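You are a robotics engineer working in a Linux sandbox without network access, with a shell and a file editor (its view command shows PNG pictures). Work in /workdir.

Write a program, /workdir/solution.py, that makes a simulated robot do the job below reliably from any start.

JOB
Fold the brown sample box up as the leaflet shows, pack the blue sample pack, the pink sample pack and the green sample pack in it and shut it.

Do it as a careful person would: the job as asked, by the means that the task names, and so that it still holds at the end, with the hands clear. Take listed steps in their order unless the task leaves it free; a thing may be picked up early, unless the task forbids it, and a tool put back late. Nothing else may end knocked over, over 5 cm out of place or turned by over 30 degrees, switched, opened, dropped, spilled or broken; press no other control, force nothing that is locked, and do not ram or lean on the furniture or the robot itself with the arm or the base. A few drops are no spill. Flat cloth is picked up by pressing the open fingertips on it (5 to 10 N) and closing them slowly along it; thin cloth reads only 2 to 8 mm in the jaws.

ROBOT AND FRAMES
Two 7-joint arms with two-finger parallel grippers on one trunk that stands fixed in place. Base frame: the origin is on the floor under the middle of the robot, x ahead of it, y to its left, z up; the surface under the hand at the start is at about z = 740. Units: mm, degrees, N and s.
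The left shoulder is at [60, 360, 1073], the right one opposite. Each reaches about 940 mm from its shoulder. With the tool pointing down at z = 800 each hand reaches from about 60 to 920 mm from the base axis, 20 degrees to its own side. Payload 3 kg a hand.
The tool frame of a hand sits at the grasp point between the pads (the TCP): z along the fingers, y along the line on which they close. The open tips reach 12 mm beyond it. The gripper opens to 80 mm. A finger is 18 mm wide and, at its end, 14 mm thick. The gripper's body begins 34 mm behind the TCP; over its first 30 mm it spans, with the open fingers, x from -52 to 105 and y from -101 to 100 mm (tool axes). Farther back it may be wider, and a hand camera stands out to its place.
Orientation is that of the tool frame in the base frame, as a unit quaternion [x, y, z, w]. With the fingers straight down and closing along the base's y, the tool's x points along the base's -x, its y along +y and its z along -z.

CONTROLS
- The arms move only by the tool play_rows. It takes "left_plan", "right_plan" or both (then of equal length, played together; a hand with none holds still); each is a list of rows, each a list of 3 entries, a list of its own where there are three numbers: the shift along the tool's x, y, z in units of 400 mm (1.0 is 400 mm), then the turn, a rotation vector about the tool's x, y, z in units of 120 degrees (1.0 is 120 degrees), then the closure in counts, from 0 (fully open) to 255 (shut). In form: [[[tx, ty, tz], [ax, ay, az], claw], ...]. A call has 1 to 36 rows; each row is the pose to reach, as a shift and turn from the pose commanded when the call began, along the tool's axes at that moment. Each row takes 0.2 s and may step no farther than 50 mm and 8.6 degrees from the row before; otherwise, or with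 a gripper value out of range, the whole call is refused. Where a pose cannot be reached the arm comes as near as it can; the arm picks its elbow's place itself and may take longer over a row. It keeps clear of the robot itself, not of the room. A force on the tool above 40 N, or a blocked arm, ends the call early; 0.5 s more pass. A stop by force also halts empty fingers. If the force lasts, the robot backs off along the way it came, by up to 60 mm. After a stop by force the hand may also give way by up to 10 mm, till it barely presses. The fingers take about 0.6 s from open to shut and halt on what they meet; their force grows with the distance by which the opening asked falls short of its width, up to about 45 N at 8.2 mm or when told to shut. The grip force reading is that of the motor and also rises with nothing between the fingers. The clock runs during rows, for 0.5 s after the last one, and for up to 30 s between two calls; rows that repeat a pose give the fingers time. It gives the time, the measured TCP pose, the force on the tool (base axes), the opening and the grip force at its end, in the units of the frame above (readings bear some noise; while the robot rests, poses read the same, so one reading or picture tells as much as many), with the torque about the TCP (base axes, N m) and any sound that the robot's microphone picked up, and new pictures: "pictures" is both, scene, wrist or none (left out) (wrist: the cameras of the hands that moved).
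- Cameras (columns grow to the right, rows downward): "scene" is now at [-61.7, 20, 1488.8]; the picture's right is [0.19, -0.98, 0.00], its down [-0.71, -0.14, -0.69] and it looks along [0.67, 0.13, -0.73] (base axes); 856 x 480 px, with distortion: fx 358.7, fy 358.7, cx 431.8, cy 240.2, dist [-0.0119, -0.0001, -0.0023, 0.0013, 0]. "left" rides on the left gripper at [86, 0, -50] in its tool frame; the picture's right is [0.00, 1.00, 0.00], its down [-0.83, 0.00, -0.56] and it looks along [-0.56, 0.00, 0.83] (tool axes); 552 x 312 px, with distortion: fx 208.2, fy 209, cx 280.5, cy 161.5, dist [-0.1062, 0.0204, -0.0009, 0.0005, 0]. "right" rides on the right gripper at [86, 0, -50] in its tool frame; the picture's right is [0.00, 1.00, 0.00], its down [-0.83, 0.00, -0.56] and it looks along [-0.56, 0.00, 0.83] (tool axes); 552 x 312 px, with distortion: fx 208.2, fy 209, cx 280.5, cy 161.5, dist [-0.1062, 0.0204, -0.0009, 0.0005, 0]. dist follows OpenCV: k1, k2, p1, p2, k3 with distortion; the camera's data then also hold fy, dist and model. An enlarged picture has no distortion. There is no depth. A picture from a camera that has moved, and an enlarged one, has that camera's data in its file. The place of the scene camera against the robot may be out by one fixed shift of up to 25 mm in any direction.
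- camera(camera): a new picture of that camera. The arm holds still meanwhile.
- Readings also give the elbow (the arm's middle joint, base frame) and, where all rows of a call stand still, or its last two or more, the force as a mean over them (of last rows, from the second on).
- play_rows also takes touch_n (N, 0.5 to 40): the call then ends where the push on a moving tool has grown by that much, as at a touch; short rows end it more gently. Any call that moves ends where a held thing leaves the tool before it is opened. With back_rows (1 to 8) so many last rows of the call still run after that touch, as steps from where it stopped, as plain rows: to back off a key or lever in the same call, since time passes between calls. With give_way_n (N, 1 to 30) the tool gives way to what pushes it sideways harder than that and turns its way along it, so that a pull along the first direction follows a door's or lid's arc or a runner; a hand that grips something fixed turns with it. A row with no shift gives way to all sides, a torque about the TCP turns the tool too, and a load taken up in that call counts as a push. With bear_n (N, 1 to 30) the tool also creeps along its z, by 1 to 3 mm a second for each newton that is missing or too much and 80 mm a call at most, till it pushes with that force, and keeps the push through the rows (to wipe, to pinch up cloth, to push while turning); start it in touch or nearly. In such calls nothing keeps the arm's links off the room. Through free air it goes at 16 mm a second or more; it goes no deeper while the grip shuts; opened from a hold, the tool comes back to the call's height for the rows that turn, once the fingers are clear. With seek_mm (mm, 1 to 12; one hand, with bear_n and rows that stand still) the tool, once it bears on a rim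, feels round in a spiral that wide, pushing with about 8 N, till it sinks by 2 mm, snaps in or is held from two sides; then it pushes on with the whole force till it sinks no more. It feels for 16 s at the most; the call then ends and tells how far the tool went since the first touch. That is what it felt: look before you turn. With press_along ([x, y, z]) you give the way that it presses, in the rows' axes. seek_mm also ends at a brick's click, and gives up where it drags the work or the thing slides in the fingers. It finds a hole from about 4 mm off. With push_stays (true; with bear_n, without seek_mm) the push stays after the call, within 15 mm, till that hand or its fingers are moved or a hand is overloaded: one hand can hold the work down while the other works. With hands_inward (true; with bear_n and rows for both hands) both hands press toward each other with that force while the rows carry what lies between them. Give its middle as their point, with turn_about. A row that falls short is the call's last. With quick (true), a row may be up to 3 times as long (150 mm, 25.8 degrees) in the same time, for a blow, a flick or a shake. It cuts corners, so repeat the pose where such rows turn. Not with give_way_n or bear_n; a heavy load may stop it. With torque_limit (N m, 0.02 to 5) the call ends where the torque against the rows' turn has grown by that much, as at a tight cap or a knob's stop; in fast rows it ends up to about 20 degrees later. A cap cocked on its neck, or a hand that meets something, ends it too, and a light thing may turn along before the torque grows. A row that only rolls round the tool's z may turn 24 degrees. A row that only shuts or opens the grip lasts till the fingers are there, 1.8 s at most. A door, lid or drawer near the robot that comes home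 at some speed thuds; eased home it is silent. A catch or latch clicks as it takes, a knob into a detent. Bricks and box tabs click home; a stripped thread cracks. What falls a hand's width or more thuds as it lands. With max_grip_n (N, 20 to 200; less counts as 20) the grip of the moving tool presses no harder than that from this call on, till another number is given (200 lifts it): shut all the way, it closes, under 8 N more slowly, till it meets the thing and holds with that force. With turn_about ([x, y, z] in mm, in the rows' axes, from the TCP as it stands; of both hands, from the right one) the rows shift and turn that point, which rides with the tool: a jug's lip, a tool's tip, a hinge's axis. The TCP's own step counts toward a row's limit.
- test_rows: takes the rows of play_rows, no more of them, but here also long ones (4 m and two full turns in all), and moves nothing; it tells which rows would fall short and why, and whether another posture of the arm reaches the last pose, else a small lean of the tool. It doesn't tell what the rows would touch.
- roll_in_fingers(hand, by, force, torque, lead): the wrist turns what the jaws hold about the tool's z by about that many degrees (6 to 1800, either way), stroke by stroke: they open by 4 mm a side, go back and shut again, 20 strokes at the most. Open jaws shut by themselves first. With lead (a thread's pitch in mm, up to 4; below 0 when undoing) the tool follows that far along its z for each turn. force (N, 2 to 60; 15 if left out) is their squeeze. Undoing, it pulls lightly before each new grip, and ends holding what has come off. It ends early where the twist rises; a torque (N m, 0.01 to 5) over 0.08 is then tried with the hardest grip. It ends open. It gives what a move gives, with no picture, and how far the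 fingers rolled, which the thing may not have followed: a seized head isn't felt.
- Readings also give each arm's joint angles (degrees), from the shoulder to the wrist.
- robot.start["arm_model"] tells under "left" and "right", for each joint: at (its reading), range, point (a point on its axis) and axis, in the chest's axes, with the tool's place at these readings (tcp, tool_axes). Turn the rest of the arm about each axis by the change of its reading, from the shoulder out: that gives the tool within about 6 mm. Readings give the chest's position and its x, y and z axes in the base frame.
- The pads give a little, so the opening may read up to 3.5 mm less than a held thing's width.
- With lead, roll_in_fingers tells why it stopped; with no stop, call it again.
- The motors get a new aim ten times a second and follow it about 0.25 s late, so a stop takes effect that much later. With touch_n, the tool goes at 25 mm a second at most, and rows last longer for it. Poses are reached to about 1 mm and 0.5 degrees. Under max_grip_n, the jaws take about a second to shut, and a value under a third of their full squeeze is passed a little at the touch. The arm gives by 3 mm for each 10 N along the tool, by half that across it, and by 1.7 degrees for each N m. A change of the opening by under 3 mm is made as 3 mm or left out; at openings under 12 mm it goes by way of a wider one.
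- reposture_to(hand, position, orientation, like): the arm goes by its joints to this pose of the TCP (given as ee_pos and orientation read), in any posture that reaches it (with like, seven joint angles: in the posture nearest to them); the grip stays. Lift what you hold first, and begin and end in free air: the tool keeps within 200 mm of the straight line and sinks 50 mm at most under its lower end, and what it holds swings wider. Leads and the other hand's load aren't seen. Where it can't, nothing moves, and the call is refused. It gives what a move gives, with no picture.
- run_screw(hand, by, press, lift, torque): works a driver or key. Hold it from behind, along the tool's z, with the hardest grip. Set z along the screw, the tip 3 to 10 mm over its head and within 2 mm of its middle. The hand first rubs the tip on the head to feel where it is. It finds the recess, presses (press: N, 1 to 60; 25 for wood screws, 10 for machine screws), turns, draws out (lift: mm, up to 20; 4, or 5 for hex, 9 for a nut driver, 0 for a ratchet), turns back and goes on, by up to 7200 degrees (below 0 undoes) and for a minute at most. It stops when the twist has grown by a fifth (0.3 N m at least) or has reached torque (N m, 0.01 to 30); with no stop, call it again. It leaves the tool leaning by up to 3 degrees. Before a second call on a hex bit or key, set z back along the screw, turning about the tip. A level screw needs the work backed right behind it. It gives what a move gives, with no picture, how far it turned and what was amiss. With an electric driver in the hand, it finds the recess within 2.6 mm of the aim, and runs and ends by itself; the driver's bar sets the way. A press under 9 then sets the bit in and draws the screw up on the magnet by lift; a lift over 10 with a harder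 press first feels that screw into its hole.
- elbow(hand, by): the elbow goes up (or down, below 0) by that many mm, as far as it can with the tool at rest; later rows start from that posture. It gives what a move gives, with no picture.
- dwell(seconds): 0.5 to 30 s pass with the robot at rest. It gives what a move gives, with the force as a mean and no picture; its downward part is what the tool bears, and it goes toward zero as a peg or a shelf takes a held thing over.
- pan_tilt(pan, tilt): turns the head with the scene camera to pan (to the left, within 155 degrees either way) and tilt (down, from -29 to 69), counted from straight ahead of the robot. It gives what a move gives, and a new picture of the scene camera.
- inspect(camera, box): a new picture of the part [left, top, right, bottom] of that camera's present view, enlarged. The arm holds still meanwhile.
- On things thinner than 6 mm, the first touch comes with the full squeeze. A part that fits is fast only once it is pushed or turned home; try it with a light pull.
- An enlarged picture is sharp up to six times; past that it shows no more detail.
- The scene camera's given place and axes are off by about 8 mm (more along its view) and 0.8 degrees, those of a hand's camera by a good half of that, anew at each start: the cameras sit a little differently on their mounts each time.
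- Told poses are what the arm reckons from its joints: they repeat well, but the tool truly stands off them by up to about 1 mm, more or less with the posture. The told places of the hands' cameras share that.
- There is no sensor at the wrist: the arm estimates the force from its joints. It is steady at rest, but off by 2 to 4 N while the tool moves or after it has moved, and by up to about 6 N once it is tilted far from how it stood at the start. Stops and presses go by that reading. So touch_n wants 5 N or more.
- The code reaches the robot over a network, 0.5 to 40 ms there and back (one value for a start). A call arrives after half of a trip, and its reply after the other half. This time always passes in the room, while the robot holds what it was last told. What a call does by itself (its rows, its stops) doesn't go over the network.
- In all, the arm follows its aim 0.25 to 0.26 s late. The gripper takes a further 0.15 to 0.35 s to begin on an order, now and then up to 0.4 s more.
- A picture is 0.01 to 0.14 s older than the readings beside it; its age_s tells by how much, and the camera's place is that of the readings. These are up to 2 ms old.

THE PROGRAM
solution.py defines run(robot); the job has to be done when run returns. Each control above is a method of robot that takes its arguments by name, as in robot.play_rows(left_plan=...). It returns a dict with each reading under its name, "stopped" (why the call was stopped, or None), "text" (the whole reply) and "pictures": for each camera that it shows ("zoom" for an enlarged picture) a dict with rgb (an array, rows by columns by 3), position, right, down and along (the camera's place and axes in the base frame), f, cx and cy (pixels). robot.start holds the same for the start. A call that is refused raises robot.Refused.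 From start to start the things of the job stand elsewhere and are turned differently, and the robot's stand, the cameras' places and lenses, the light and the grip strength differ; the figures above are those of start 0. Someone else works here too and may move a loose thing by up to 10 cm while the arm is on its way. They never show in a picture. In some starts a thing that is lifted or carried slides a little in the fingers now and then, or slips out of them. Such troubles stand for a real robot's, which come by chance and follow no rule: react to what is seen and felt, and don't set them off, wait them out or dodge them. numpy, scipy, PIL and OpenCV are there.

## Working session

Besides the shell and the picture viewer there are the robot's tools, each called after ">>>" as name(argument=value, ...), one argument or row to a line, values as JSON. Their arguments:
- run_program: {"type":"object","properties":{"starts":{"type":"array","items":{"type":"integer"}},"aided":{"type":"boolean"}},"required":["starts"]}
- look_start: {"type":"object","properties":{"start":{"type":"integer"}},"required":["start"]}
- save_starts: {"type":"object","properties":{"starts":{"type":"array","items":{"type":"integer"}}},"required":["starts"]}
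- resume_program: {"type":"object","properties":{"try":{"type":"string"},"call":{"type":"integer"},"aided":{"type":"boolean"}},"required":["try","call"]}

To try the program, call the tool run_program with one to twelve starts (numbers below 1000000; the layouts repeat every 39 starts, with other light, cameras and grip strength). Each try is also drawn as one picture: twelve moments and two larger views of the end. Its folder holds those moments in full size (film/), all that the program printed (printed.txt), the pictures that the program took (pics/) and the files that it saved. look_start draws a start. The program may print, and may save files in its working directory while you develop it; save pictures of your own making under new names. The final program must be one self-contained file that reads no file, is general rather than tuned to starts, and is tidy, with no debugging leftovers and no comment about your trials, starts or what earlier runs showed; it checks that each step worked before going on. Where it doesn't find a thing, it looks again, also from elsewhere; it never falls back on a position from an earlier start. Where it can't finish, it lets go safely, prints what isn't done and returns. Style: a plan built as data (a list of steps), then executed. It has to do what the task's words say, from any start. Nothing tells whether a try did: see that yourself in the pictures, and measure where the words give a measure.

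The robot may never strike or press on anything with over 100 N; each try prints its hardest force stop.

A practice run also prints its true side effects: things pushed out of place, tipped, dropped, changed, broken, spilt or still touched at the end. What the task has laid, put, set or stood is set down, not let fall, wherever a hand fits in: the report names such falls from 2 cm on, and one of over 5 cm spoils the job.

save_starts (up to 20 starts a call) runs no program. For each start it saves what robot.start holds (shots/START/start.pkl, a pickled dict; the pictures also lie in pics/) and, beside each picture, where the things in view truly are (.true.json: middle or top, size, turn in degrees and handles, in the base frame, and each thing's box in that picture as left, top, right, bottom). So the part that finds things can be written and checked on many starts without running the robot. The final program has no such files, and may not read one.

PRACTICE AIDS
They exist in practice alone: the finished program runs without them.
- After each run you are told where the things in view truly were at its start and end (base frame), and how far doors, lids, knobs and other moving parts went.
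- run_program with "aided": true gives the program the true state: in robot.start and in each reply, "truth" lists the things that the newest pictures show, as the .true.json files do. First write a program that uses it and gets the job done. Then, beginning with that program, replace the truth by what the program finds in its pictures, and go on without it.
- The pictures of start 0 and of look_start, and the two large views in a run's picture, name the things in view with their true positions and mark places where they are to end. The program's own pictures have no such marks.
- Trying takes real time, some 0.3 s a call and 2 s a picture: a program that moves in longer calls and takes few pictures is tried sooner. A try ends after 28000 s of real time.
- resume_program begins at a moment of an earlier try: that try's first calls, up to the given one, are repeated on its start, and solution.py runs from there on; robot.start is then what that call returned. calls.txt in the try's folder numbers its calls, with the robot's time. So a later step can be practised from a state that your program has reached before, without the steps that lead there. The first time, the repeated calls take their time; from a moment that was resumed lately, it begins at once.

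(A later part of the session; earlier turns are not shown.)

View /workdir/m.png

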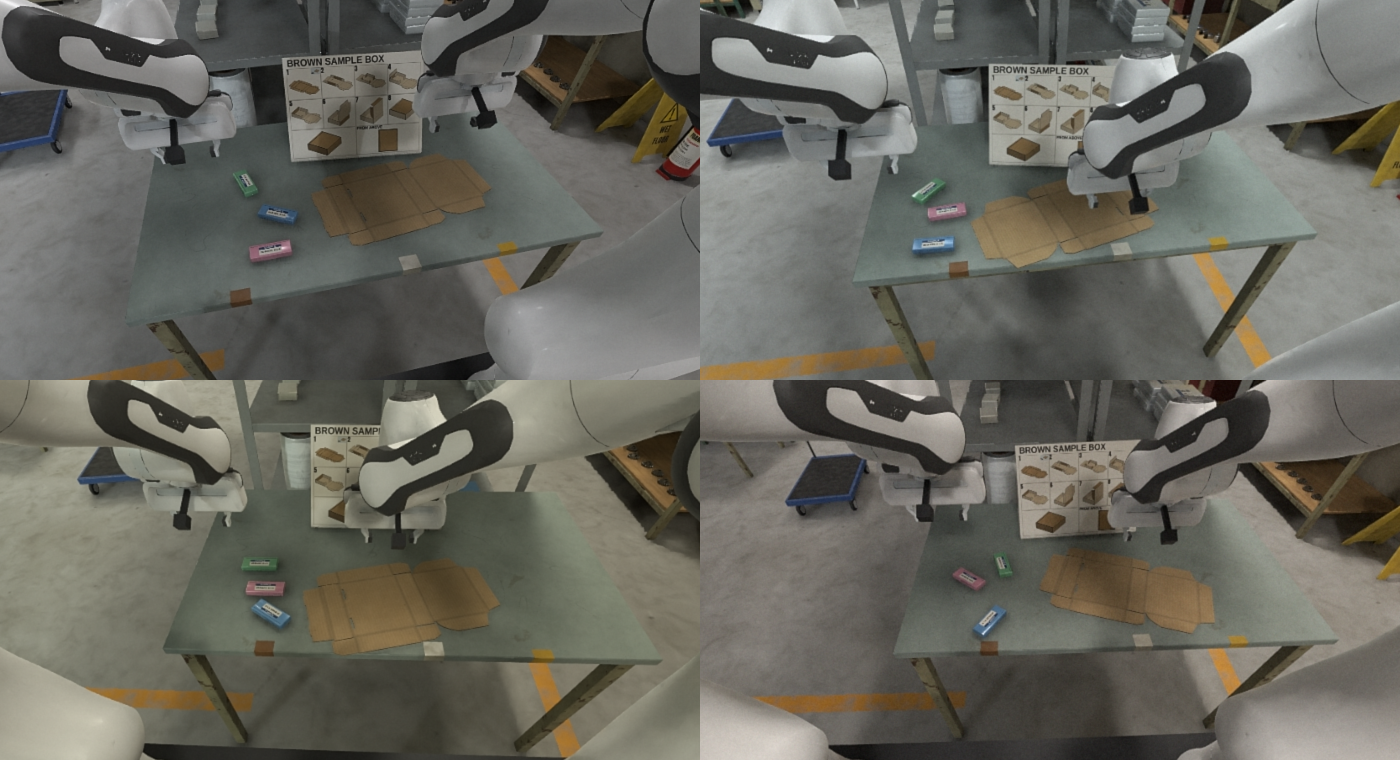

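```bash
cd /workdir; ls; ls src dev runs | head -150; wc -l src/*; cat src/a_base.py
```

```text
L
__pycache__
arm.py
dev
dump.py
feas.py
geo.py
m.png
mk
mont.py
mx
pics
prof.py
rect.py
runs
shots
solution.py
src
start0
stats.py
t_a.py
dev:
e1.py
e10.py
e11.py
e12.py
e13.py
e14.py
e15.py
e16.py
e17.py
e18.py
e19.py
e2.py
e20.py
e21.py
e22.py
e23.py
e24.py
e25.py
e26.py
e27.py
e28.py
e29.py
e3.py
e30.py
e31.py
e4.py
e5.py
e6.py
e7.py
e8.py
e9.py
lib0.py
lib1.py
lib2.py
t1.py
x1.py
xh.py

runs:
003_start15
004_start20
005_start10
006_start10
007_start10
008_start10
009_start10
010_start10
011_start10
012_start10
013_start10
014_start10
015_start10
016_start10
017_start28
018_start17
019_start30
020_start30
021_start30
022_start30
023_start30
024_start30
025_start30
026_start30
027_start30
028_start30
029_start30
030_start30
031_start30
032_start30
033_start30
034_start30
035_start30
036_start30
037_start30
038_start30
039_start30
040_start30
041_start30
042_start30
043_start30
044_start30
045_start30
046_start30
047_start30
048_start30
049_start30
050_start30
051_start30
052_start30
053_start30
054_start30
055_start30
056_start30
057_start30
058_start30
059_start30
060_start30
061_start30
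062_start30
063_start30
064_start30
065_start30
066_start30
067_start30
068_start30

src:
a_base.py
b_truth.py
c_job.py
z_debug.py
  281 src/a_base.py
   49 src/b_truth.py
  657 src/c_job.py
   67 src/z_debug.py
 1054 total
"""Folds a flat mailer box up, packs three sample packs in it and shuts it.

Lengths are in mm and angles in degrees.  The box frame has its origin on the table under the
middle of the box's floor, y toward the lid and z up.  The box is worked on with the lid to the
robot's right, so that its +x side is the near one.
"""
from collections import namedtuple
from functools import partial

import cv2
import numpy as np
from scipy.spatial.transform import Rotation

TABLE = 740.0                 # height of the table top
CARD = 2.7                    # thickness of the card
PACK = (104.0, 40.0, 18.0)
COLOURS = ('blue', 'pink', 'green')

# The blank, as distances from the middle of the floor or between creases.
SIDE_X, END_Y, EAR_Y, WING_X = 91.5, 81.6, 78.2, 87.0
WALL, WALL_TOP, INNER_WALL, LID, FLAP, WING = 48.1, 6.8, 47.2, 153.0, 39.4, 39.5

# The hands.
HANDS = ('left', 'right')
TIP, FINGER, HALF_PAD = 11.7, 14.0, 9.0   # tip beyond the TCP, its thickness and half its width
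SHOULDER = {'left': (60.0, 360.0), 'right': (60.0, -360.0)}
REST_JOINTS = [-115.6, 49.4, 96.0, 144.3, -59.5, 61.2, -67.3]   # elbow out, clear of the view


class Trouble(Exception):
    """A step could not go on as planned."""


# ---------------------------------------------------------------------------------- geometry

def vec(*values):
    return np.array(values, float)


def unit(v):
    return np.asarray(v, float) / np.linalg.norm(v)


def heading(angle):
    return vec(np.cos(np.radians(angle)), np.sin(np.radians(angle)))


def wrap(angle, period=360):
    return (angle + period / 2) % period - period / 2


def turn(axis, angle):
    return Rotation.from_rotvec(unit(axis) * np.radians(angle)).as_matrix()


def angle_between(a, b):
    return np.degrees(Rotation.from_matrix(a.T @ b).magnitude())


def axes(z, x):
    """The orientation with this z axis and its x axis as near to x as can be."""
    z = unit(z)
    x = unit(x - z * np.dot(x, z))
    return np.column_stack([x, np.cross(z, x), z])


def sweep(first, last, step):
    """Evenly spaced values from first to last, at most step apart."""
    return np.linspace(first, last, int(np.ceil(abs(last - first) / step)) + 1)


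UP = vec(0, 0, 1)
DOWNWARD = axes(-UP, vec(-1, 0, 0))


class Pose(namedtuple('Pose', 'p R gap')):
    """Place and orientation of a TCP, and the opening of its jaws."""

    def moved(self, shift):
        return self._replace(p=self.p + shift)

    def raised(self, height):
        return self.moved(UP * height)

    def opened(self, gap):
        return self._replace(gap=gap)


class Frame:
    """A place on the table and a turn about the vertical."""

    def __init__(self, x, y, yaw):
        self.x, self.y, self.yaw = x, y, yaw
        self.origin, self.R = vec(x, y, TABLE), turn(UP, yaw)

    def to_base(self, points):
        return self.origin + np.asarray(points, float) @ self.R.T

    def to_local(self, points):
        return (np.asarray(points, float) - self.origin) @ self.R

    def tool(self, tip, z, x, gap=0):
        """The pose with the middle of the fingertips at tip; all given in this frame."""
        return Pose(self.to_base(tip - unit(z) * TIP), self.R @ axes(z, x), gap)

    def toward(self, other, share):
        return Frame(*(vec(self.x, self.y) * (1 - share) + vec(other.x, other.y) * share),
                     self.yaw + wrap(other.yaw - self.yaw) * share)

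    def near(self, other, distance, angle):
        return (np.linalg.norm(self.origin - other.origin) < distance
                and abs(wrap(self.yaw - other.yaw)) < angle)


# -------------------------------------------------------------------------------------- arms

def other(hand):
    return 'right' if hand == 'left' else 'left'


def rest_pose(hand, gap):
    side = 1 if hand == 'left' else -1
    return Pose(vec(470, 500 * side, 930), turn(UP, -90 * side) @ DOWNWARD, gap)


def yaw_and_tilt(R, hand):
    """Splits an orientation into a turn within this wrist's range and a tilt vector."""
    axis = np.cross(-UP, R[:, 2])
    size = np.linalg.norm(axis)
    tilt = axis * np.arctan2(size, -R[2, 2]) / max(size, 1e-9)
    x = Rotation.from_rotvec(-tilt).apply(R[:, 0])
    middle = -60 if hand == 'left' else 60
    return middle + wrap(np.degrees(np.arctan2(-x[1], -x[0])) - middle), tilt


def between(a, b, share):
    rotvec = Rotation.from_matrix(a.R.T @ b.R).as_rotvec()
    return Pose(a.p + (b.p - a.p) * share, a.R @ Rotation.from_rotvec(rotvec * share).as_matrix(), b.gap)


def row(start, pose):
    rotvec = Rotation.from_matrix(start.R.T @ pose.R).as_rotvec()
    return [(start.R.T @ (pose.p - start.p) / 400).tolist(), (np.degrees(rotvec) / 120).tolist(),
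            int(round(255 * (1 - np.clip(pose.gap, 0, 80) / 80)))]


class Arms:
    """Moves the hands through poses given in the base frame."""

    def __init__(self, robot):
        self.robot, self.readings, self.clicks = robot, dict(robot.start), 0
        self.aim = {hand: self.measured(hand) for hand in HANDS}
        self.aim_is_exact = dict.fromkeys(HANDS, False)
        self.holder = 'right'     # the hand that steadies the work

    def call(self, control, **arguments):
        try:
            reply = getattr(self.robot, control)(**arguments)
        except self.robot.Refused as refusal:
            raise Trouble(f'{control} was refused: {refusal}')
        self.readings.update(reply)
        self.clicks += sum(line.count('click') for line in reply['text'].split('\n') if 'heard' in line)
        return reply

    def measured(self, hand):
        R = Rotation.from_quat(self.readings[hand + '_orientation']).as_matrix()
        return Pose(vec(*self.readings[hand + '_ee_pos']), R, self.width(hand))

    def width(self, hand):
        return self.readings[hand + '_grip_width']

    def force(self, hand):
        return vec(*self.readings[hand + '_wrist_force'])

    def wait(self, seconds):
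        self.call('dwell', seconds=seconds)

    def move(self, paths, step=45.0, **options):
        """Runs each hand along its list of poses, in rows of at most step mm."""
        rows, last = [], self.aim
        for poses in zip(*paths.values()):
            goal = dict(zip(paths, poses))
            count = max(max(np.linalg.norm(goal[h].p - last[h].p) / step,
                            angle_between(last[h].R, goal[h].R) / 8, 1) for h in goal)
            shares = np.linspace(0, 1, int(np.ceil(count)) + 1)[1:]
            rows += [{h: between(last[h], goal[h], share) for h in goal} for share in shares]
            last = goal
        while rows:
            count = 1
            while count < min(36, len(rows)) and all(
                    angle_between(self.aim[h].R, rows[count][h].R) < 115 for h in paths):
                count += 1
            batch, rows = rows[:count], rows[count:]
            plans = {h + '_plan': [row(self.aim[h], r[h]) for r in batch] for h in paths}
            reply = self.call('play_rows', **plans, **options)
            self.aim = {**self.aim, **batch[-1]}
            if 'bear_n' in options:
                self.aim_is_exact.update(dict.fromkeys(paths, False))
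            short = [line for line in reply['text'].split('\n') if 'out of reach' in line]
            if reply['stopped'] or short:
                for hand in paths:
                    self.aim[hand] = self.measured(hand).opened(self.aim[hand].gap)
                    self.aim_is_exact[hand] = False
                why = reply['stopped'] or short[0]
                if 'held thing left' not in why:
                    raise Trouble(why)
                self.move({h: [batch[-1][h]] for h in paths}, step=min(step, 10), **options)

    def go(self, hand, *poses, **options):
        self.move({hand: poses}, **options)

    def grip(self, hand, gap, **options):
        self.go(hand, self.aim[hand].opened(gap), **options)

    def feel(self, hand, goal, force):
        """Goes straight toward goal; tells whether it touched something on the way."""
        start = self.aim[hand]
        try:
            self.go(hand, goal, step=5, touch_n=force)
        except Trouble as trouble:
            if 'as much as was asked' not in str(trouble):
                raise
            way = unit(goal.p - start.p)
            self.aim[hand] = goal._replace(p=start.p + way * (way @ (self.aim[hand].p - start.p)))
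            return True
        return False

    def bear(self, hand, force, free):
        """Presses down with this force; free is the force read before the touch."""
        for _ in range(4):
            missing = force - (self.force(hand) - free)[2]
            if abs(missing) < 1.5:
                break
            self.go(hand, self.aim[hand].raised(-np.clip(missing / 2.6, -6, 6)), step=2)

    def travel(self, goals, height=110):
        """Rises to at least this height over the table, crosses over and comes down at the goals."""
        ends = {h: (yaw_and_tilt(self.aim[h].R, h), yaw_and_tilt(goals[h].R, h)) for h in goals}
        count = max(int(abs(b[0] - a[0]) // 30) + 1 for a, b in ends.values())
        paths = {}
        for hand, goal in goals.items():
            start, ((yaw0, tilt0), (yaw1, tilt1)) = self.aim[hand], ends[hand]
            z = max(TABLE + height, start.p[2], goal.p[2])
            a, b = vec(*start.p[:2], z), vec(*goal.p[:2], z)
            paths[hand] = [start._replace(p=a)]
            for k in np.linspace(0, 1, count + 1)[1:]:
                tilt = Rotation.from_rotvec(tilt0 + (tilt1 - tilt0) * k).as_matrix()
                R = tilt @ turn(UP, yaw0 + (yaw1 - yaw0) * k) @ DOWNWARD
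                paths[hand].append(Pose(a + (b - a) * k, R, goal.gap))
            paths[hand].append(goal)
        self.move(paths)

    def settle(self, hand):
        """Goes to the rest pose by the joints, which also makes the aim exact again."""
        pose = rest_pose(hand, self.aim[hand].gap)
        self.call('reposture_to', hand=hand, position=pose.p.tolist(), like=REST_JOINTS,
                  orientation=Rotation.from_matrix(pose.R).as_quat().tolist())
        self.aim[hand], self.aim_is_exact[hand] = pose, True

    def park(self, *hands):
        hands = hands or HANDS
        goals = {h: rest_pose(h, self.aim[h].gap) for h in hands}
        away = {h: goal for h, goal in goals.items() if np.linalg.norm(goal.p - self.aim[h].p) > 1}
        if away:
            self.travel(away)
        for hand in hands:
            bent = np.abs(np.subtract(self.readings[hand + '_joint angles'], REST_JOINTS)).max()
            if bent > 8 or not self.aim_is_exact[hand]:
                self.settle(hand)

    def let_go(self):
        """Draws the hands back along their fingers, the steadying one last, and parks them."""
        busy = [h for h in (other(self.holder), self.holder) if np.linalg.norm(self.aim[h].p - rest_pose(h, 0).p) > 1]
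        for hand in busy:
            if 1.5 < self.width(hand) < 30:
                self.grip(hand, min(self.width(hand) + 30, 42))
            self.go(hand, self.aim[hand].moved(-self.aim[hand].R[:, 2] * 60), step=15)
        for hand in sorted(busy, key=lambda h: -self.aim[h].p[2]):
            self.travel({hand: rest_pose(hand, self.aim[hand].gap)}, height=230)
        self.park()
```

```bash
cd /workdir; cat src/b_truth.py; cat src/z_debug.py; cat mk mx L
```

```text
def project(camera, points):
    d = np.asarray(points, float) - camera['position']
    depth = d @ camera['along']
    x, y = d @ camera['right'] / depth, d @ camera['down'] / depth
    if 'dist' in camera:
        k1, k2, p1, p2, k3 = camera['dist']
        r2 = x * x + y * y
        q = 1 + k1 * r2 + k2 * r2 ** 2 + k3 * r2 ** 3
        x, y = x * q + 2 * p1 * x * y + p2 * (r2 + 2 * x * x), y * q + p1 * (r2 + 2 * y * y) + 2 * p2 * x * y
    return np.stack([x * camera['f'] + camera['cx'], y * camera.get('fy', camera['f']) + camera['cy']], -1)

NAMES={'right side':'near side','left side':'far side','right front ear':'near front ear','left front ear':'far front ear','right back ear':'near back ear','left back ear':'far back ear',
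 'right lid wing':'near wing','left lid wing':'far wing','lid flap':'flap'}
class Eyes:
    def __init__(s, arms):
        s.arms=arms; s.angles=__import__('collections').defaultdict(float,SEED); s.packs={}; s.box=None
    def survey(s):
        s.arms.call('pan_tilt',pan=-4,tilt=48)
        r=s.arms.call('camera',camera='scene'); c=s.scene=r['pictures']['scene']; s.look()
        Y,X=np.meshgrid(np.arange(700,-900,-2.),np.arange(150,1000,2.))
        uv=project(c,np.stack([X,Y,X*0+740],-1)).astype('f4')
        o=cv2.remap(c['rgb'].astype('f4'),uv[...,0],uv[...,1],cv2.INTER_LINEAR)+1
        g=np.log(cv2.GaussianBlur(o,(0,0),1.5))@vec(-.75,1,-.25)
        pr=np.percentile(g[:,(Y[0]>-600)&(Y[0]<250)],75,axis=1); i=np.argmax(pr[8:250]-pr[:242])+4; s.edge=X[i,0]+14
        pr=np.median(g[i+10:i+200],axis=0); pr=np.minimum(pr,np.median(pr[250:600][pr[250:600]>np.percentile(pr[250:600],60)])); j=np.argmax(pr>(np.median(pr[:40])+pr.max())/2); s.left=Y[0,j]
        for t in r['truth']:
            if t['name']=='brown sample box':
                p=project(c,t['centre'])
    def take(s):
        tr=TRUTH
        b=tr['brown sample box']; s.box=Frame(*b['centre'][:2],b['yaw'])
        for n,t in tr.items():
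            if 'now' in t: n=n.replace('brown sample box ',''); s.angles[NAMES.get(n,n)]=t['now']
        for c in COLOURS:
            t=tr.get(c+' sample pack')
            if t: s.packs[c]=Frame(*t['centre'][:2],t['yaw']); s.packs[c].z=t['centre'][2]-TABLE
    def look(s):
        s.arms.call('camera',camera='scene'); s.take()
        u=project(s.scene,s.box.to_base((0,60,30))); w=125
        s.arms.call('inspect',camera='scene',box=[int(v) for v in (u[0]-w,u[1]-w*.56,u[0]+w,u[1]+w*.56)]); s.take()
    def box_in_place(s):
        b=s.box; s.look(); return b.near(s.box,4,2)
    def find_packs(s):
        s.arms.call('camera',camera='scene'); s.take()
    def pack_below(s,hand,colour):
        s.arms.call('camera',camera=hand); s.arms.call('camera',camera='scene'); s.take(); return s.packs[colour]
    def pack_in_hand(s,hand,colour):
        return s.pack_below(hand,colour)

# ======== debug overlay
import pickle as _pk, os as _os, traceback as _tb
np.set_printoptions(precision=1,suppress=True,linewidth=200)
TRUTH={}; _LOG=open('log.txt','w'); _PICS=[]; _J=[None]
def log(*a): print(*a,file=_LOG,flush=True)
_NAMES={'right side':'near side','left side':'far side','right front ear':'near front ear','left front ear':'far front ear','right back ear':'near back ear','left back ear':'far back ear',
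 'right lid wing':'near wing','left lid wing':'far wing','lid flap':'flap'}
_ORD=['near side','far side','near front ear','far front ear','near back ear','far back ear','front wall','wall top','inner wall','near wing','far wing','flap','back wall','lid']
_ab=lambda n:''.join(w[0] for w in n.split()).upper()
def _tang():
    o={}
    for n,t in TRUTH.items():
        if 'now' in t: n=n.replace('brown sample box ',''); o[_NAMES.get(n,n)]=t['now']
    return o
def _state():
    b=TRUTH.get('brown sample box'); a=_tang()
    if not b: return ''
    return f"box({b['centre'][0]:.0f},{b['centre'][1]:.0f},{b['yaw']%360:.0f}"+(f",t{b['tilt']}" if b.get('tilt') else '')+") "+' '.join(f"{_ab(n)}{a[n]:.0f}" for n in _ORD if abs(a.get(n,0))>2)
def _packs():
    b=TRUTH.get('brown sample box'); o=''
    if not b: return ''
    B=Frame(*b['centre'][:2],b['yaw'])
    for c in COLOURS:
        t=TRUTH.get(c+' sample pack')
        if t: p=B.to_local(t['centre']); o+=f" {c[0]}({p[0]:.0f},{p[1]:.0f},{p[2]:.0f},{wrap(t['yaw']-B.yaw,180):.0f}"+(f",t{t['tilt']}" if t.get('tilt') else '')+")"
    return o
_call=Arms.call; _N=[0]
def _dcall(s,control,**kw):
    _N[0]+=1
    if not TRUTH:
        for t in s.robot.start.get('truth') or []: TRUTH[t['name']]=t
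    r=_call(s,control,**kw)
    for t in r.get('truth') or []: TRUTH[t['name']]=dict(t,n=_N[0])
    if r.get('pictures') and SAVE:
        _pk.dump(dict(control=control,kw={k:v for k,v in kw.items() if 'plan' not in k},pictures={k:{a:(cv2.imencode('.png',b)[1] if a=='rgb' else b) for a,b in c.items()} for k,c in r['pictures'].items()},truth=dict(TRUTH),n=_N[0],step=_STEP[0],aim={h:tuple(s.aim[h]) for h in HANDS},read={k:v for k,v in s.readings.items() if k.startswith(('left_','right_'))}),open(f'p{_N[0]:04d}.pkl','wb'))
    ex=[l[:200] for l in r['text'].split('\n') if any(w in l for w in('heard','leant','out of reach'))]
    if r['stopped'] and 'as much as' not in r['stopped']: ex.append(r['stopped'][:120])
    if ex: log('   !',_N[0],*ex)
    if VERBOSE and any(v in _STEP[0] for v in VERBOSE) and control=='play_rows':
        B=_J[0].eyes.box; f=lambda v:'['+' '.join(f'{x:.1f}' for x in v)+']'
        log('     ',_N[0],*[f"{h[0].upper()}{f(B.to_local(s.measured(h).p))} f{f(B.R.T@s.force(h))} w{s.width(h):.1f} g{s.readings[h+'_gripper_force']:.0f}" for h in HANDS if h+'_plan' in kw],_state() if r.get('truth') else '')
    return r
Arms.call=_dcall; _STEP=['start']
_carry=carry_out
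def carry_out(job,step):
    _J[0]=job; _STEP[0]=step.what
    if FROM[0] and FROM[0] not in step.what: return True
    FROM[0]=None
    if UNTIL and UNTIL in step.what: return False
    act=step.act
    def a(k):
        log(f"{_N[0]} t{job.arms.readings['clock']:.0f} {step.what}"+(f' #{k+1}' if k else ''),('<- '+_state()+(_packs() if 'pack' in step.what else '')) if k else '')
        try: act(k)
        except Trouble as e: log('   TROUBLE',str(e)[:200]); raise
    ok=_carry(job,step._replace(act=a))
    log('   ','ok' if ok else 'FAILED',_state(),_packs() if any(w in step.what for w in('pack','lid')) else '',_cmp(job))
    return ok
def _cmp(job): return ''
_cs=Job.choose_station
def _dcs(s):
    _cs(s); log(f'edge {s.eyes.edge:.0f} left {s.eyes.left:.0f} station {s.station.x:.0f} {s.station.y:.0f}',_state(),_packs())
Job.choose_station=_dcs
_run=run
def run(robot):
    try: _run(robot)
    except Exception: log(_tb.format_exc()); raise
    log('end',_N[0])
#!/bin/bash
# usage: ./mk eyesfile 'python settings'
cd /workdir; cat src/a_base.py src/$1.py src/c_job.py src/z_debug.py > solution.py
echo "SAVE=True; VERBOSE=(); FROM=[None]; UNTIL=None; SEED={}" >> solution.py; echo "$2" >> solution.py; python3 -m py_compile solution.py
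#!/bin/bash
# usage: ./mx eyes expfile   (experiment appended after the debug overlay)
cd /workdir; ./mk $1 "VERBOSE=('',)"; cat dev/xh.py $2 >> solution.py; python3 -m py_compile solution.py
#!/bin/bash
for d in $(ls -d /workdir/runs/* | tail -${1:-1}); do echo "== $d"; cut -c1-${2:-220} $d/log.txt; done
```

```bash
cd /workdir; sed -n 1,420p src/c_job.py
```

```text
# ------------------------------------------------------------------------- poses at the box

def pressing(box, spot, camera, lean=(0, 0), angle=0, height=CARD):
    """Shut fingers standing on the card at spot, the hand leaning toward lean by angle."""
    c, s = heading(angle)
    R = axes(-UP * c - vec(*lean, 0) * s, vec(*camera, 0))
    corners = np.array([R @ vec(a * HALF_PAD, b * FINGER, TIP) for a in (-1, 1) for b in (-1, 1)])
    lowest = corners[corners[:, 2] < corners[:, 2].min() + 0.5].mean(0)
    return Pose(box.to_base(vec(*spot, height) - lowest), box.R @ R, 0)


def across(box, point, lean, gap, camera, x=0):
    """Jaws that close in the box's y-z plane, their tips round point (y, z), leaning to the lid's end."""
    c, s = heading(lean)
    return box.tool(vec(x, *point), vec(0, -s, -c), vec(camera, 0, 0), gap)


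def poking(box, point, lean, camera, corner):
    """Shut fingers with one long edge of their tips (corner: 1 front, -1 back) at point (y, z)."""
    c, s = heading(lean)
    front = vec(0, -c, s)
    return box.tool(vec(0, *point) - front * corner * HALF_PAD, vec(0, -s, -c), front * camera)


def on_lid(wall, lid, along, out=CARD / 2):
    """(y, z) on the lid's outer face, for these angles of the back wall and the lid."""
    return (vec(END_Y, CARD / 2) + WALL * heading(wall) + along * heading(wall + lid)
            + out * heading(wall + lid - 90))


def on_flap(lid, flap, along, out=CARD / 2):
    return on_lid(90, lid, LID, 0) + along * heading(90 + lid + flap) + out * heading(lid + flap)


def on_inner_wall(wall, roll, along):
    """(y, z) on the inner wall's outer face, its two upper creases being bent by roll each."""
    reach = (WALL * heading(wall) + WALL_TOP * heading(wall + roll) + along * heading(wall + 2 * roll)
             + CARD / 2 * heading(wall + 2 * roll - 90))
    return vec(-END_Y - reach[0], CARD / 2 + reach[1])


# A panel that is swung up by the lifter while the other hand holds the card down at spot, leaning
# away by slant.  The lifter cants toward side so that one corner of its tips leads, and leans
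# outward as the panel rises (lean: angles of the panel, leans at them).
Crease = namedtuple('Crease', 'lifter hinge outward length side cant bite lean spot away slant')
NEAR_LEAN, FAR_LEAN = ((40, 90), (0, 20)), ((70, 130), (0, 12))
LEFTWARD, RIGHTWARD = (0, -1), (0, 1)
CREASES = {
    'near wing': Crease('left', (WING_X, 188), (1, 0), WING, LEFTWARD, 12, 7, NEAR_LEAN, (-45, 265), RIGHTWARD, 12),
    'far wing': Crease('right', (-WING_X, 250), (-1, 0), WING, RIGHTWARD, 12, 7, FAR_LEAN, (35, 170), LEFTWARD, 12),
    'flap': Crease('right', (0, END_Y + WALL + LID), (0, 1), FLAP, (1, 0), 0, 7, ((40, 90), (0, 15)),
                   (0, 170), LEFTWARD, 12),
    'front wall': Crease('left', (0, -END_Y), (0, -1), WALL + WALL_TOP + INNER_WALL, (1, 0), 12, 8, NEAR_LEAN,
                         (0, 35), RIGHTWARD, 0),
}


def facing_side(box):
    return 1 if box.R[0, 0] < 0 else -1


def side_crease(box, side):
    """How a side wall is raised where the blank lies, with each hand keeping to its own side."""
    facing, outward = side == facing_side(box), box.R[:, 0] * side
    lifter = 'left' if outward[1] > (-0.05 if facing else 0.05) else 'right'
    left = np.sign(box.R[1, 1])
    own = left if lifter == 'left' else -left
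    shift = left * np.clip(reach('left', box.origin) - 700, 0, 35)
    spot = (-35 * side, shift - 20 * own)
    slant = np.clip((reach(other(lifter), box.to_base((*spot, 0))) - 735) / 2.8, 12, 30)
    return Crease(lifter, (side * SIDE_X, shift + 20 * own), (side, 0), WALL, (0, own), 12, 8,
                  NEAR_LEAN if facing else FAR_LEAN, spot, (0, -own), slant)


def holding(box, crease):
    camera = np.negative(crease.outward) if crease.slant else (-1, 0)
    return pressing(box, crease.spot, camera, crease.away, crease.slant)


def within_reach(hand, pose):
    """Goes by the wrist, which stands about 205 mm behind the TCP."""
    return reach(hand, pose.p - pose.R[:, 2] * 205) < 770


class Swing:
    """Poses of a fingertip's corner in the plane in which a panel swings about its crease."""

    def __init__(self, box, crease):
        self.box, self.crease = box, crease
        self.hinge, self.out = vec(*crease.hinge, CARD / 2), vec(*crease.outward, 0)

    def at(self, point, lean=0):
        R = axes(-UP, self.out)
        side = np.sign(R[:, 1] @ vec(*self.crease.side, 0))
        R = turn(np.cross(UP, self.out), lean) @ R @ turn(UP, side * 20) @ turn((1, 0, 0), side * self.crease.cant)
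        corner = self.hinge + self.out * point[0] + UP * point[1]
        return Pose(self.box.to_base(corner - R @ vec(-HALF_PAD, side * FINGER, TIP)), self.box.R @ R, 0)

    def under(self, angle, short=0):
        """The point of the panel's outer face that lies short of its free edge by so much."""
        return (self.crease.length - short) * heading(angle) + CARD / 2 * heading(angle - 90)

    def pushing(self, angle, bite):
        lean, depth = np.interp(angle, *self.crease.lean), 13
        if angle > 90 - lean:
            return self.at(self.under(angle, depth) + bite * heading(angle + 90), lean)
        point = self.under(angle) - vec(bite, 0) - depth * heading(90 - lean)
        return self.at((point[0], max(point[1], 1.5)), lean)


# ---------------------------------------------------------------------------------- the job

class Job:
    def __init__(self, robot):
        self.arms = Arms(robot)
        self.eyes = Eyes(self.arms)
        self.station = None       # where the box is worked on

    # ---- common moves

    def approach(self, goals, height=110):
        """Brings the hands to the box and makes sure that it still is where it was seen."""
        self.arms.travel(goals, height)
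        if not self.eyes.box_in_place():
            raise Trouble('the box has been moved')

    def hold_down(self, hand, pose, force):
        free, self.arms.holder = self.arms.force(hand), hand
        self.arms.go(hand, pose.raised(-force / 3), step=4)
        self.arms.bear(hand, force, free)

    # ---- making room

    def choose_station(self):
        edge = self.eyes.edge
        self.station = Frame(np.clip(570, edge + 80, edge + 190), min(-40, self.eyes.left - 345), 180)

    def blank_route(self):
        """Places of the blank on its way; one that lies the wrong way round swings over the front edge."""
        box, route = self.eyes.box, []
        if abs(wrap(box.yaw - 180)) > 75:
            yaws = sweep(wrap(box.yaw), 180, 90)
            route = [Frame(self.eyes.edge + 125, min(box.y, -200), yaw) for yaw in yaws]
        return route + [self.station]

    def work_zone(self):
        outline = [(s * x, y, 0) for s in (-1, 1) for x, y in ((140, -137), (90, -184), (140, 265), (80, 322))]
        stops = [self.eyes.box] + self.blank_route()
        points = [a.toward(b, k).to_base(outline) for a, b in zip(stops, stops[1:]) for k in np.linspace(0, 1, 6)]
        points.append(self.station.to_base([(40, -205, 0), (-40, -205, 0), (155, -145, 0), (-155, -145, 0)]))
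        return cv2.convexHull(np.concatenate(points)[:, :2].astype(np.float32))

    def packs_in_the_way(self):
        zone = self.work_zone()
        return [c for c, pack in self.eyes.packs.items() if clearance(footprint(pack), zone) < 8]

    def free_spot(self, colour):
        """The nearest place for this pack outside the work zone where all packs can still be gripped."""
        pack, zone, edge, left = self.eyes.packs[colour], self.work_zone(), self.eyes.edge, self.eyes.left
        others = [p for c, p in self.eyes.packs.items() if c != colour]
        best, lowest = None, np.inf
        for yaw in (0, 90):
            for x in np.arange(edge + 45, edge + 350, 15):
                for y in np.arange(self.station.y + 170, left - 40, 12):
                    spot = Frame(x, y, yaw)
                    cost = np.linalg.norm(spot.origin - pack.origin) + 80 * (yaw == 0)
                    if (cost < lowest and reach('left', spot.origin) < 750 and clearance(footprint(spot), zone) > 14
                            and all(room_to_grip(spot, p) > 6 and room_to_grip(p, spot) > 6 for p in others)):
                        best, lowest = spot, cost
        if best is None:
            raise Trouble(f'there is no free place for the {colour} pack')
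        return best

    def clear_packs(self):
        for _ in COLOURS:
            in_the_way = self.packs_in_the_way()
            if in_the_way:
                colour = min(in_the_way, key=lambda c: reach('left', self.eyes.packs[c].origin))
                self.draw_into_reach(colour)
                spot = self.free_spot(colour)
                self.pick(colour)
                self.put(colour, spot, 0, PACK[2] + 8)
                self.arms.park()
                self.eyes.find_packs()

    def first_side_in_reach(self):
        box = self.eyes.box
        crease = side_crease(box, facing_side(box))
        return (within_reach(other(crease.lifter), holding(box, crease))
                and within_reach(crease.lifter, Swing(box, crease).at((crease.length, 0)))
                and within_reach(crease.lifter, Swing(box, crease).pushing(142, 2)))

    def drag_blank(self):
        """Shut fingers press lightly on the flat blank and take it along, though not all the way."""
        arms, box = self.arms, self.eyes.box
        way = unit(vec(max(self.station.x, self.eyes.edge + 150), self.station.y, TABLE) - box.origin)
        start = pressing(Frame(*(box.origin - way * 25)[:2], 0), (0, 0), RIGHT_OF_ROBOT)
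        self.approach({'right': start.raised(8)})
        self.hold_down('right', start, 5)
        arms.go('right', arms.aim['right'].moved(way * 105), step=3, bear_n=5)
        arms.go('right', start.moved(way * 105).raised(25), step=8)

    def slide_box(self, route):
        """Takes the box by a raised side wall and slides it along the route."""
        def pinch(place, gap):
            wall = vec(side * heading(angle)[0], 0, heading(angle)[1])
            return place.tool(vec(side * SIDE_X, 0, CARD / 2) + wall * 26, -wall, vec(0, camera, 0), gap)

        arms, place = self.arms, self.eyes.box
        side = max((1, -1), key=lambda s: self.eyes.angles[panel(s, 'side')] + 10 * s)
        angle, camera = self.eyes.angles[panel(side, 'side')], 0
        for goal in route:
            best = np.sign(place.toward(goal, 0.5).R[:2, 1] @ RIGHT_OF_ROBOT)
            if best != camera:
                if camera:
                    arms.grip('right', 30)
                    arms.go('right', arms.aim['right'].raised(40))
                come = arms.travel if camera else self.approach
                camera = best
                come({'right': pinch(place, 30).raised(40)}, 80)
                arms.go('right', pinch(place, 30), step=15)
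                arms.grip('right', 0)
            arms.go('right', *[pinch(place.toward(goal, s), 0).raised(1) for s in np.linspace(0, 1, 15)[1:]], step=15)
            place = goal
        arms.grip('right', 30)
        arms.go('right', arms.aim['right'].raised(50))

    # ---- folding

    def raise_edge(self, swing, holder, hold, top):
        """Holds the card down, catches the panel's cut edge with a fingertip's corner and lifts it."""
        arms, crease = self.arms, swing.crease
        lifter, start = crease.lifter, crease.length + 5
        self.approach({holder: hold.raised(6), lifter: swing.at((start, 4))})
        free, arms.holder = arms.force(holder), holder
        arms.move({holder: [hold.raised(-8)], lifter: [swing.at((start, -4))]}, step=4)
        arms.bear(holder, 24, free)
        # The finger has come to rest on the table, unless it is over the edge: it slides along just touching.
        level = arms.measured(lifter).p[2] - arms.aim[lifter].p[2] - 4 + CARD / 2
        swing.hinge[2] += level if level > -1 else 1.5
        landed, low = swing.at((start, -CARD / 2)).p[2], -CARD / 2 - 0.7
        arms.go(lifter, *[swing.at((start - way, low)) for way in (0, 2, 4, 6)])
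        low -= np.clip(arms.measured(lifter).p[2] - landed - 0.3, 0, 1.5)
        arms.go(lifter, swing.at((crease.length - crease.bite, low)), step=2)
        arms.go(lifter, *[swing.at(swing.under(a, crease.bite) + vec(0, low + CARD / 2 + min(a / 3, 2)))
                          for a in sweep(3, top, 3)])

    def crease(self, name, top, dwell=4):
        """Bends a panel over to the angle top, from where it springs back part of the way."""
        arms, box, angle = self.arms, self.eyes.box, self.eyes.angles[name]
        crease = CREASES.get(name) or side_crease(box, 1 if name == 'near side' else -1)
        lifter, holder, swing, hold = crease.lifter, other(crease.lifter), Swing(box, crease), holding(box, crease)
        first = max(15, angle - 12)
        if angle < 18:
            self.raise_edge(swing, holder, hold, 60)
            height = swing.under(first)[1]
            arms.go(lifter, swing.at(swing.under(45) + vec(10, 4)), swing.at((crease.length + 8, height)),
                    swing.at((crease.length + 5, 1.5)), step=10)
        else:
            self.approach({holder: hold.raised(6), lifter: swing.pushing(first, -6)})
            self.hold_down(holder, hold, 22)
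        arms.go(lifter, *[swing.pushing(a, np.interp(a, (60, 120), (6, 2))) for a in sweep(first, top, 5)])
        arms.wait(dwell)
        back = [swing.pushing(a, 0) for a in np.linspace(top, top * 0.5, 6)]
        arms.move({lifter: back + [back[-1].raised(50)], holder: [arms.aim[holder]] * 6 + [hold.raised(70)]})

    def fold_ears(self, end, enough):
        """Pinches each ear of the front (end -1) or back (1) and rolls it in about its crease."""
        def pinch(side, angle, gap, up=0):
            c, s = heading(self.eyes.angles[panel(side, 'side')] + 3)
            wall, inward = vec(side * c, 0, s), vec(-side * s, 0, c)
            ear = vec(0, end, 0) * heading(angle)[0] + inward * heading(angle)[1]
            return box.tool(vec(side * SIDE_X, end * EAR_Y, CARD / 2) + wall * (26 + up) + ear * 30, -wall, ear, gap)

        arms, box, hand = self.arms, self.eyes.box, 'left' if end < 0 else 'right'
        hold = pressing(box, (0, 190 if end < 0 else -160), (0, -end))
        ears = {side: self.eyes.angles[panel(side, 'front ear' if end < 0 else 'back ear')] for side in (-1, 1)}
        for k, side in enumerate(side for side in ears if ears[side] < enough):
            start = ears[side]
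            if k == 0:
                self.approach({other(hand): hold.raised(6), hand: pinch(side, start, 30, 35)})
                self.hold_down(other(hand), hold, 20)
                arms.go(hand, pinch(side, start, 30), step=15)
            else:
                arms.travel({hand: pinch(side, start, 30)}, 90)
            arms.grip(hand, 0)
            arms.go(hand, *[pinch(side, a, 0) for a in sweep(start, 150, 7.9)[1:]])
            arms.wait(4)
            arms.go(hand, *[pinch(side, a, 0) for a in sweep(150, 90, 7.9)[1:]])
            arms.go(hand, *[pinch(side, 90, 20)] * 3, pinch(side, 90, 20, 50))
        arms.go(other(hand), hold.raised(70))

    def press_back_ears(self, enough):
        """Pushes the back ears further in, so that they stay clear of the back wall."""
        def push(side, angle, off=0):
            c, s = heading(angle)
            point = (vec(side * SIDE_X, EAR_Y) + 40 * vec(-side * s, c) + (CARD / 2 + off) * vec(side * c, s)
                     + vec(-side * FINGER, HALF_PAD))
            return box.tool(vec(*point, 25), -UP, vec(0, 1, 0))

        arms, box = self.arms, self.eyes.box
        hold = pressing(box, (0, -55), (0, -1), (0, -1), 10)
        ears = {side: self.eyes.angles[panel(side, 'back ear')] for side in (-1, 1)}
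        for k, side in enumerate(side for side in ears if ears[side] < enough):
            start = push(side, ears[side], 10)
            if k == 0:
                self.approach({'left': hold.raised(6), 'right': start.raised(35)})
                self.hold_down('left', hold, 20)
            arms.travel({'right': start}, 80)
            arms.go('right', *[push(side, a) for a in sweep(ears[side], 163, 5)])
            arms.go('right', *[push(side, a) for a in sweep(160, 70, 10)])
        arms.move({'left': [hold.raised(80)], 'right': [arms.aim['right'].raised(60)]})

    def lift_front_wall(self):
        arms, box = self.arms, self.eyes.box
        swing, hold = Swing(box, CREASES['front wall']), holding(box, CREASES['front wall'])
        self.raise_edge(swing, 'right', hold, 66)
        arms.go('left', arms.aim['left'].moved(box.R @ vec(0, -75, 5)), step=15)
        arms.go('right', hold.raised(80))

    def roll_front_wall(self):
        """The leading finger raises the front wall and rolls the inner wall over; the palm seats its tabs."""
        def jaws(point, lean, gap, share=0):
            """Point lies at the leading (share 1) or trailing (-1) pad, or between them."""
            return across(box, point - share * gap / 2 * heading(lean), -lean, gap, 1, x=-45)

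        def leading_back(point, lean):
            return jaws(point - FINGER * heading(lean), lean, 44, 1)

        def side_grip(gap, down=0):
            c, s = heading(87)
            wall = vec(c, 0, s)
            return box.tool(vec(SIDE_X, 50, CARD / 2) + wall * (24 - down),
                            -wall * heading(15)[0] - vec(0, heading(15)[1], 0), vec(0, 1, 0), gap)

        arms, box = self.arms, self.eyes.box
        start = min(self.eyes.angles['front wall'], 60)
        if self.eyes.angles['wall top'] < 25:
            path = [leading_back(on_inner_wall(start, 0, INNER_WALL) - vec(14, 12), 0)]
            path += [leading_back(on_inner_wall(a, 0, INNER_WALL) - vec(0, 12), 0) for a in sweep(start, 60, 10)]
            course = [(68, 3, 5), (78, 5, 10), (91, 7, 20)] + [(92, roll, 20) for roll in (12, 17, 22, 27, 33)]
            path += [leading_back(on_inner_wall(wall, roll, 37 + roll / 5), lean) for wall, roll, lean in course]
            path += [jaws(on_inner_wall(91, roll, 36), 20, 44, 1) for roll in (38, 43, 47)]
        else:
            outer_face = [vec(-END_Y - 2, 0) + 41 * heading(180 - a) for a in sweep(start - 14, 90, 8)]
            path = [jaws(point, 20, 70, -1) for point in outer_face]
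            path += [jaws(outer_face[-1], 20, gap, -1) for gap in (62, 53, 44, 44)]
        path += [jaws(vec(-83.5, z), lean, gap, -1) for z, lean, gap in (
            (35, 17, 44), (33, 13, 44), (31, 10, 41), (28, 7, 37), (26, 5, 33), (24, 2, 29), (23, 0, 25),
            (22, 0, 21), (21, 0, 17), (21, 0, 13))]
        self.approach({'right': side_grip(30).raised(40), 'left': path[0].raised(50)}, 150)
        arms.move({'right': [side_grip(30)], 'left': path[:1]}, step=15)
        arms.grip('right', 0)
        arms.holder = 'right'
        arms.go('right', side_grip(0, 3))
        arms.go('left', *path[1:], step=8)
        # Where the tabs scrape on the floor, a firm squeeze lifts them.  After that the jaws only
        # guide the inner wall: squeezed, it could not slide down.
        upright = partial(jaws, vec(-78.3, 20), 0)
        arms.go('left', *[upright(8.5)] * 4)
        for _ in range(4):
            if arms.width('left') < 10.3:
                break
            for gap in (0, 20, 8.5):
                arms.go('left', *[upright(gap)] * 4)
        arms.go('left', jaws(vec(-78.3, 4), 0, 8.5), step=4)
        clicks = arms.clicks
        for _ in range(2):
            if arms.clicks < clicks + 2:
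                arms.go('left', *[arms.aim['left']] * 18, bear_n=30)
        arms.go('left', *[arms.aim['left'].opened(16)] * 18, bear_n=30)
        arms.go('left', arms.aim['left'].raised(17), step=3)
        arms.grip('left', 40)
        arms.go('left', arms.aim['left'].raised(65), step=15)
        arms.grip('right', 30)
        arms.go('right', arms.aim['right'].moved(box.R @ vec(0, 40, 70)))

    def seat_front_wall(self):
        arms, box = self.arms, self.eyes.box
        top = across(box, (-EAR_Y, WALL + CARD), 0, 0, 1, x=-10)
        self.approach({'left': top.raised(10)})
        self.hold_down('left', top, 27)
        arms.go('left', top.raised(25), step=5)

    def raise_back_wall(self):
        """The tray is tipped a little, so that a finger gets under the lid and swings it up."""
        def pinch(tip, gap, up=0):
            point = vec(-END_Y, 0) + 3.4 * heading(tip) + (28 + up) * heading(tip + 90)
            return across(box, point, -tip, gap, -1)

        def finger(point):
            """The camera has to be on top, which takes the wrist near the end of its range."""
            pose = poking(box, point, 40, 1, 1)
            return pose._replace(R=pose.R @ turn(UP, -13))

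        def push(angle):
            return finger(on_lid(angle, 0, 135, 3))

        arms, box = self.arms, self.eyes.box
        self.approach({'left': pinch(0, 30).raised(40), 'right': finger((335, 18))})
        arms.go('left', pinch(0, 30), step=15)
        arms.grip('left', 0)
        arms.holder = 'left'
        arms.go('left', pinch(10, 0, 1))
        arms.go('right', finger((262, 18)), step=10)
        arms.go('left', pinch(0, 0))
        arms.go('right', *[push(a) for a in sweep(8, 95, 6.5)], step=20)
        arms.wait(3)
        arms.go('right', *[push(a) for a in sweep(90, 30, 12)], finger((350, 110)), step=30)
        arms.grip('left', 30)
        arms.go('left', pinch(0, 30, 60))

    # ---- packing

    def drag_pack(self, colour, touch, shift):
        """A fingertip rests lightly on the pack and takes it along."""
        arms = self.arms
        arms.travel({'left': touch.raised(10)})
        if not arms.feel('left', touch.raised(-4), 5):
            raise Trouble(f'the {colour} pack is not where it was seen')
```

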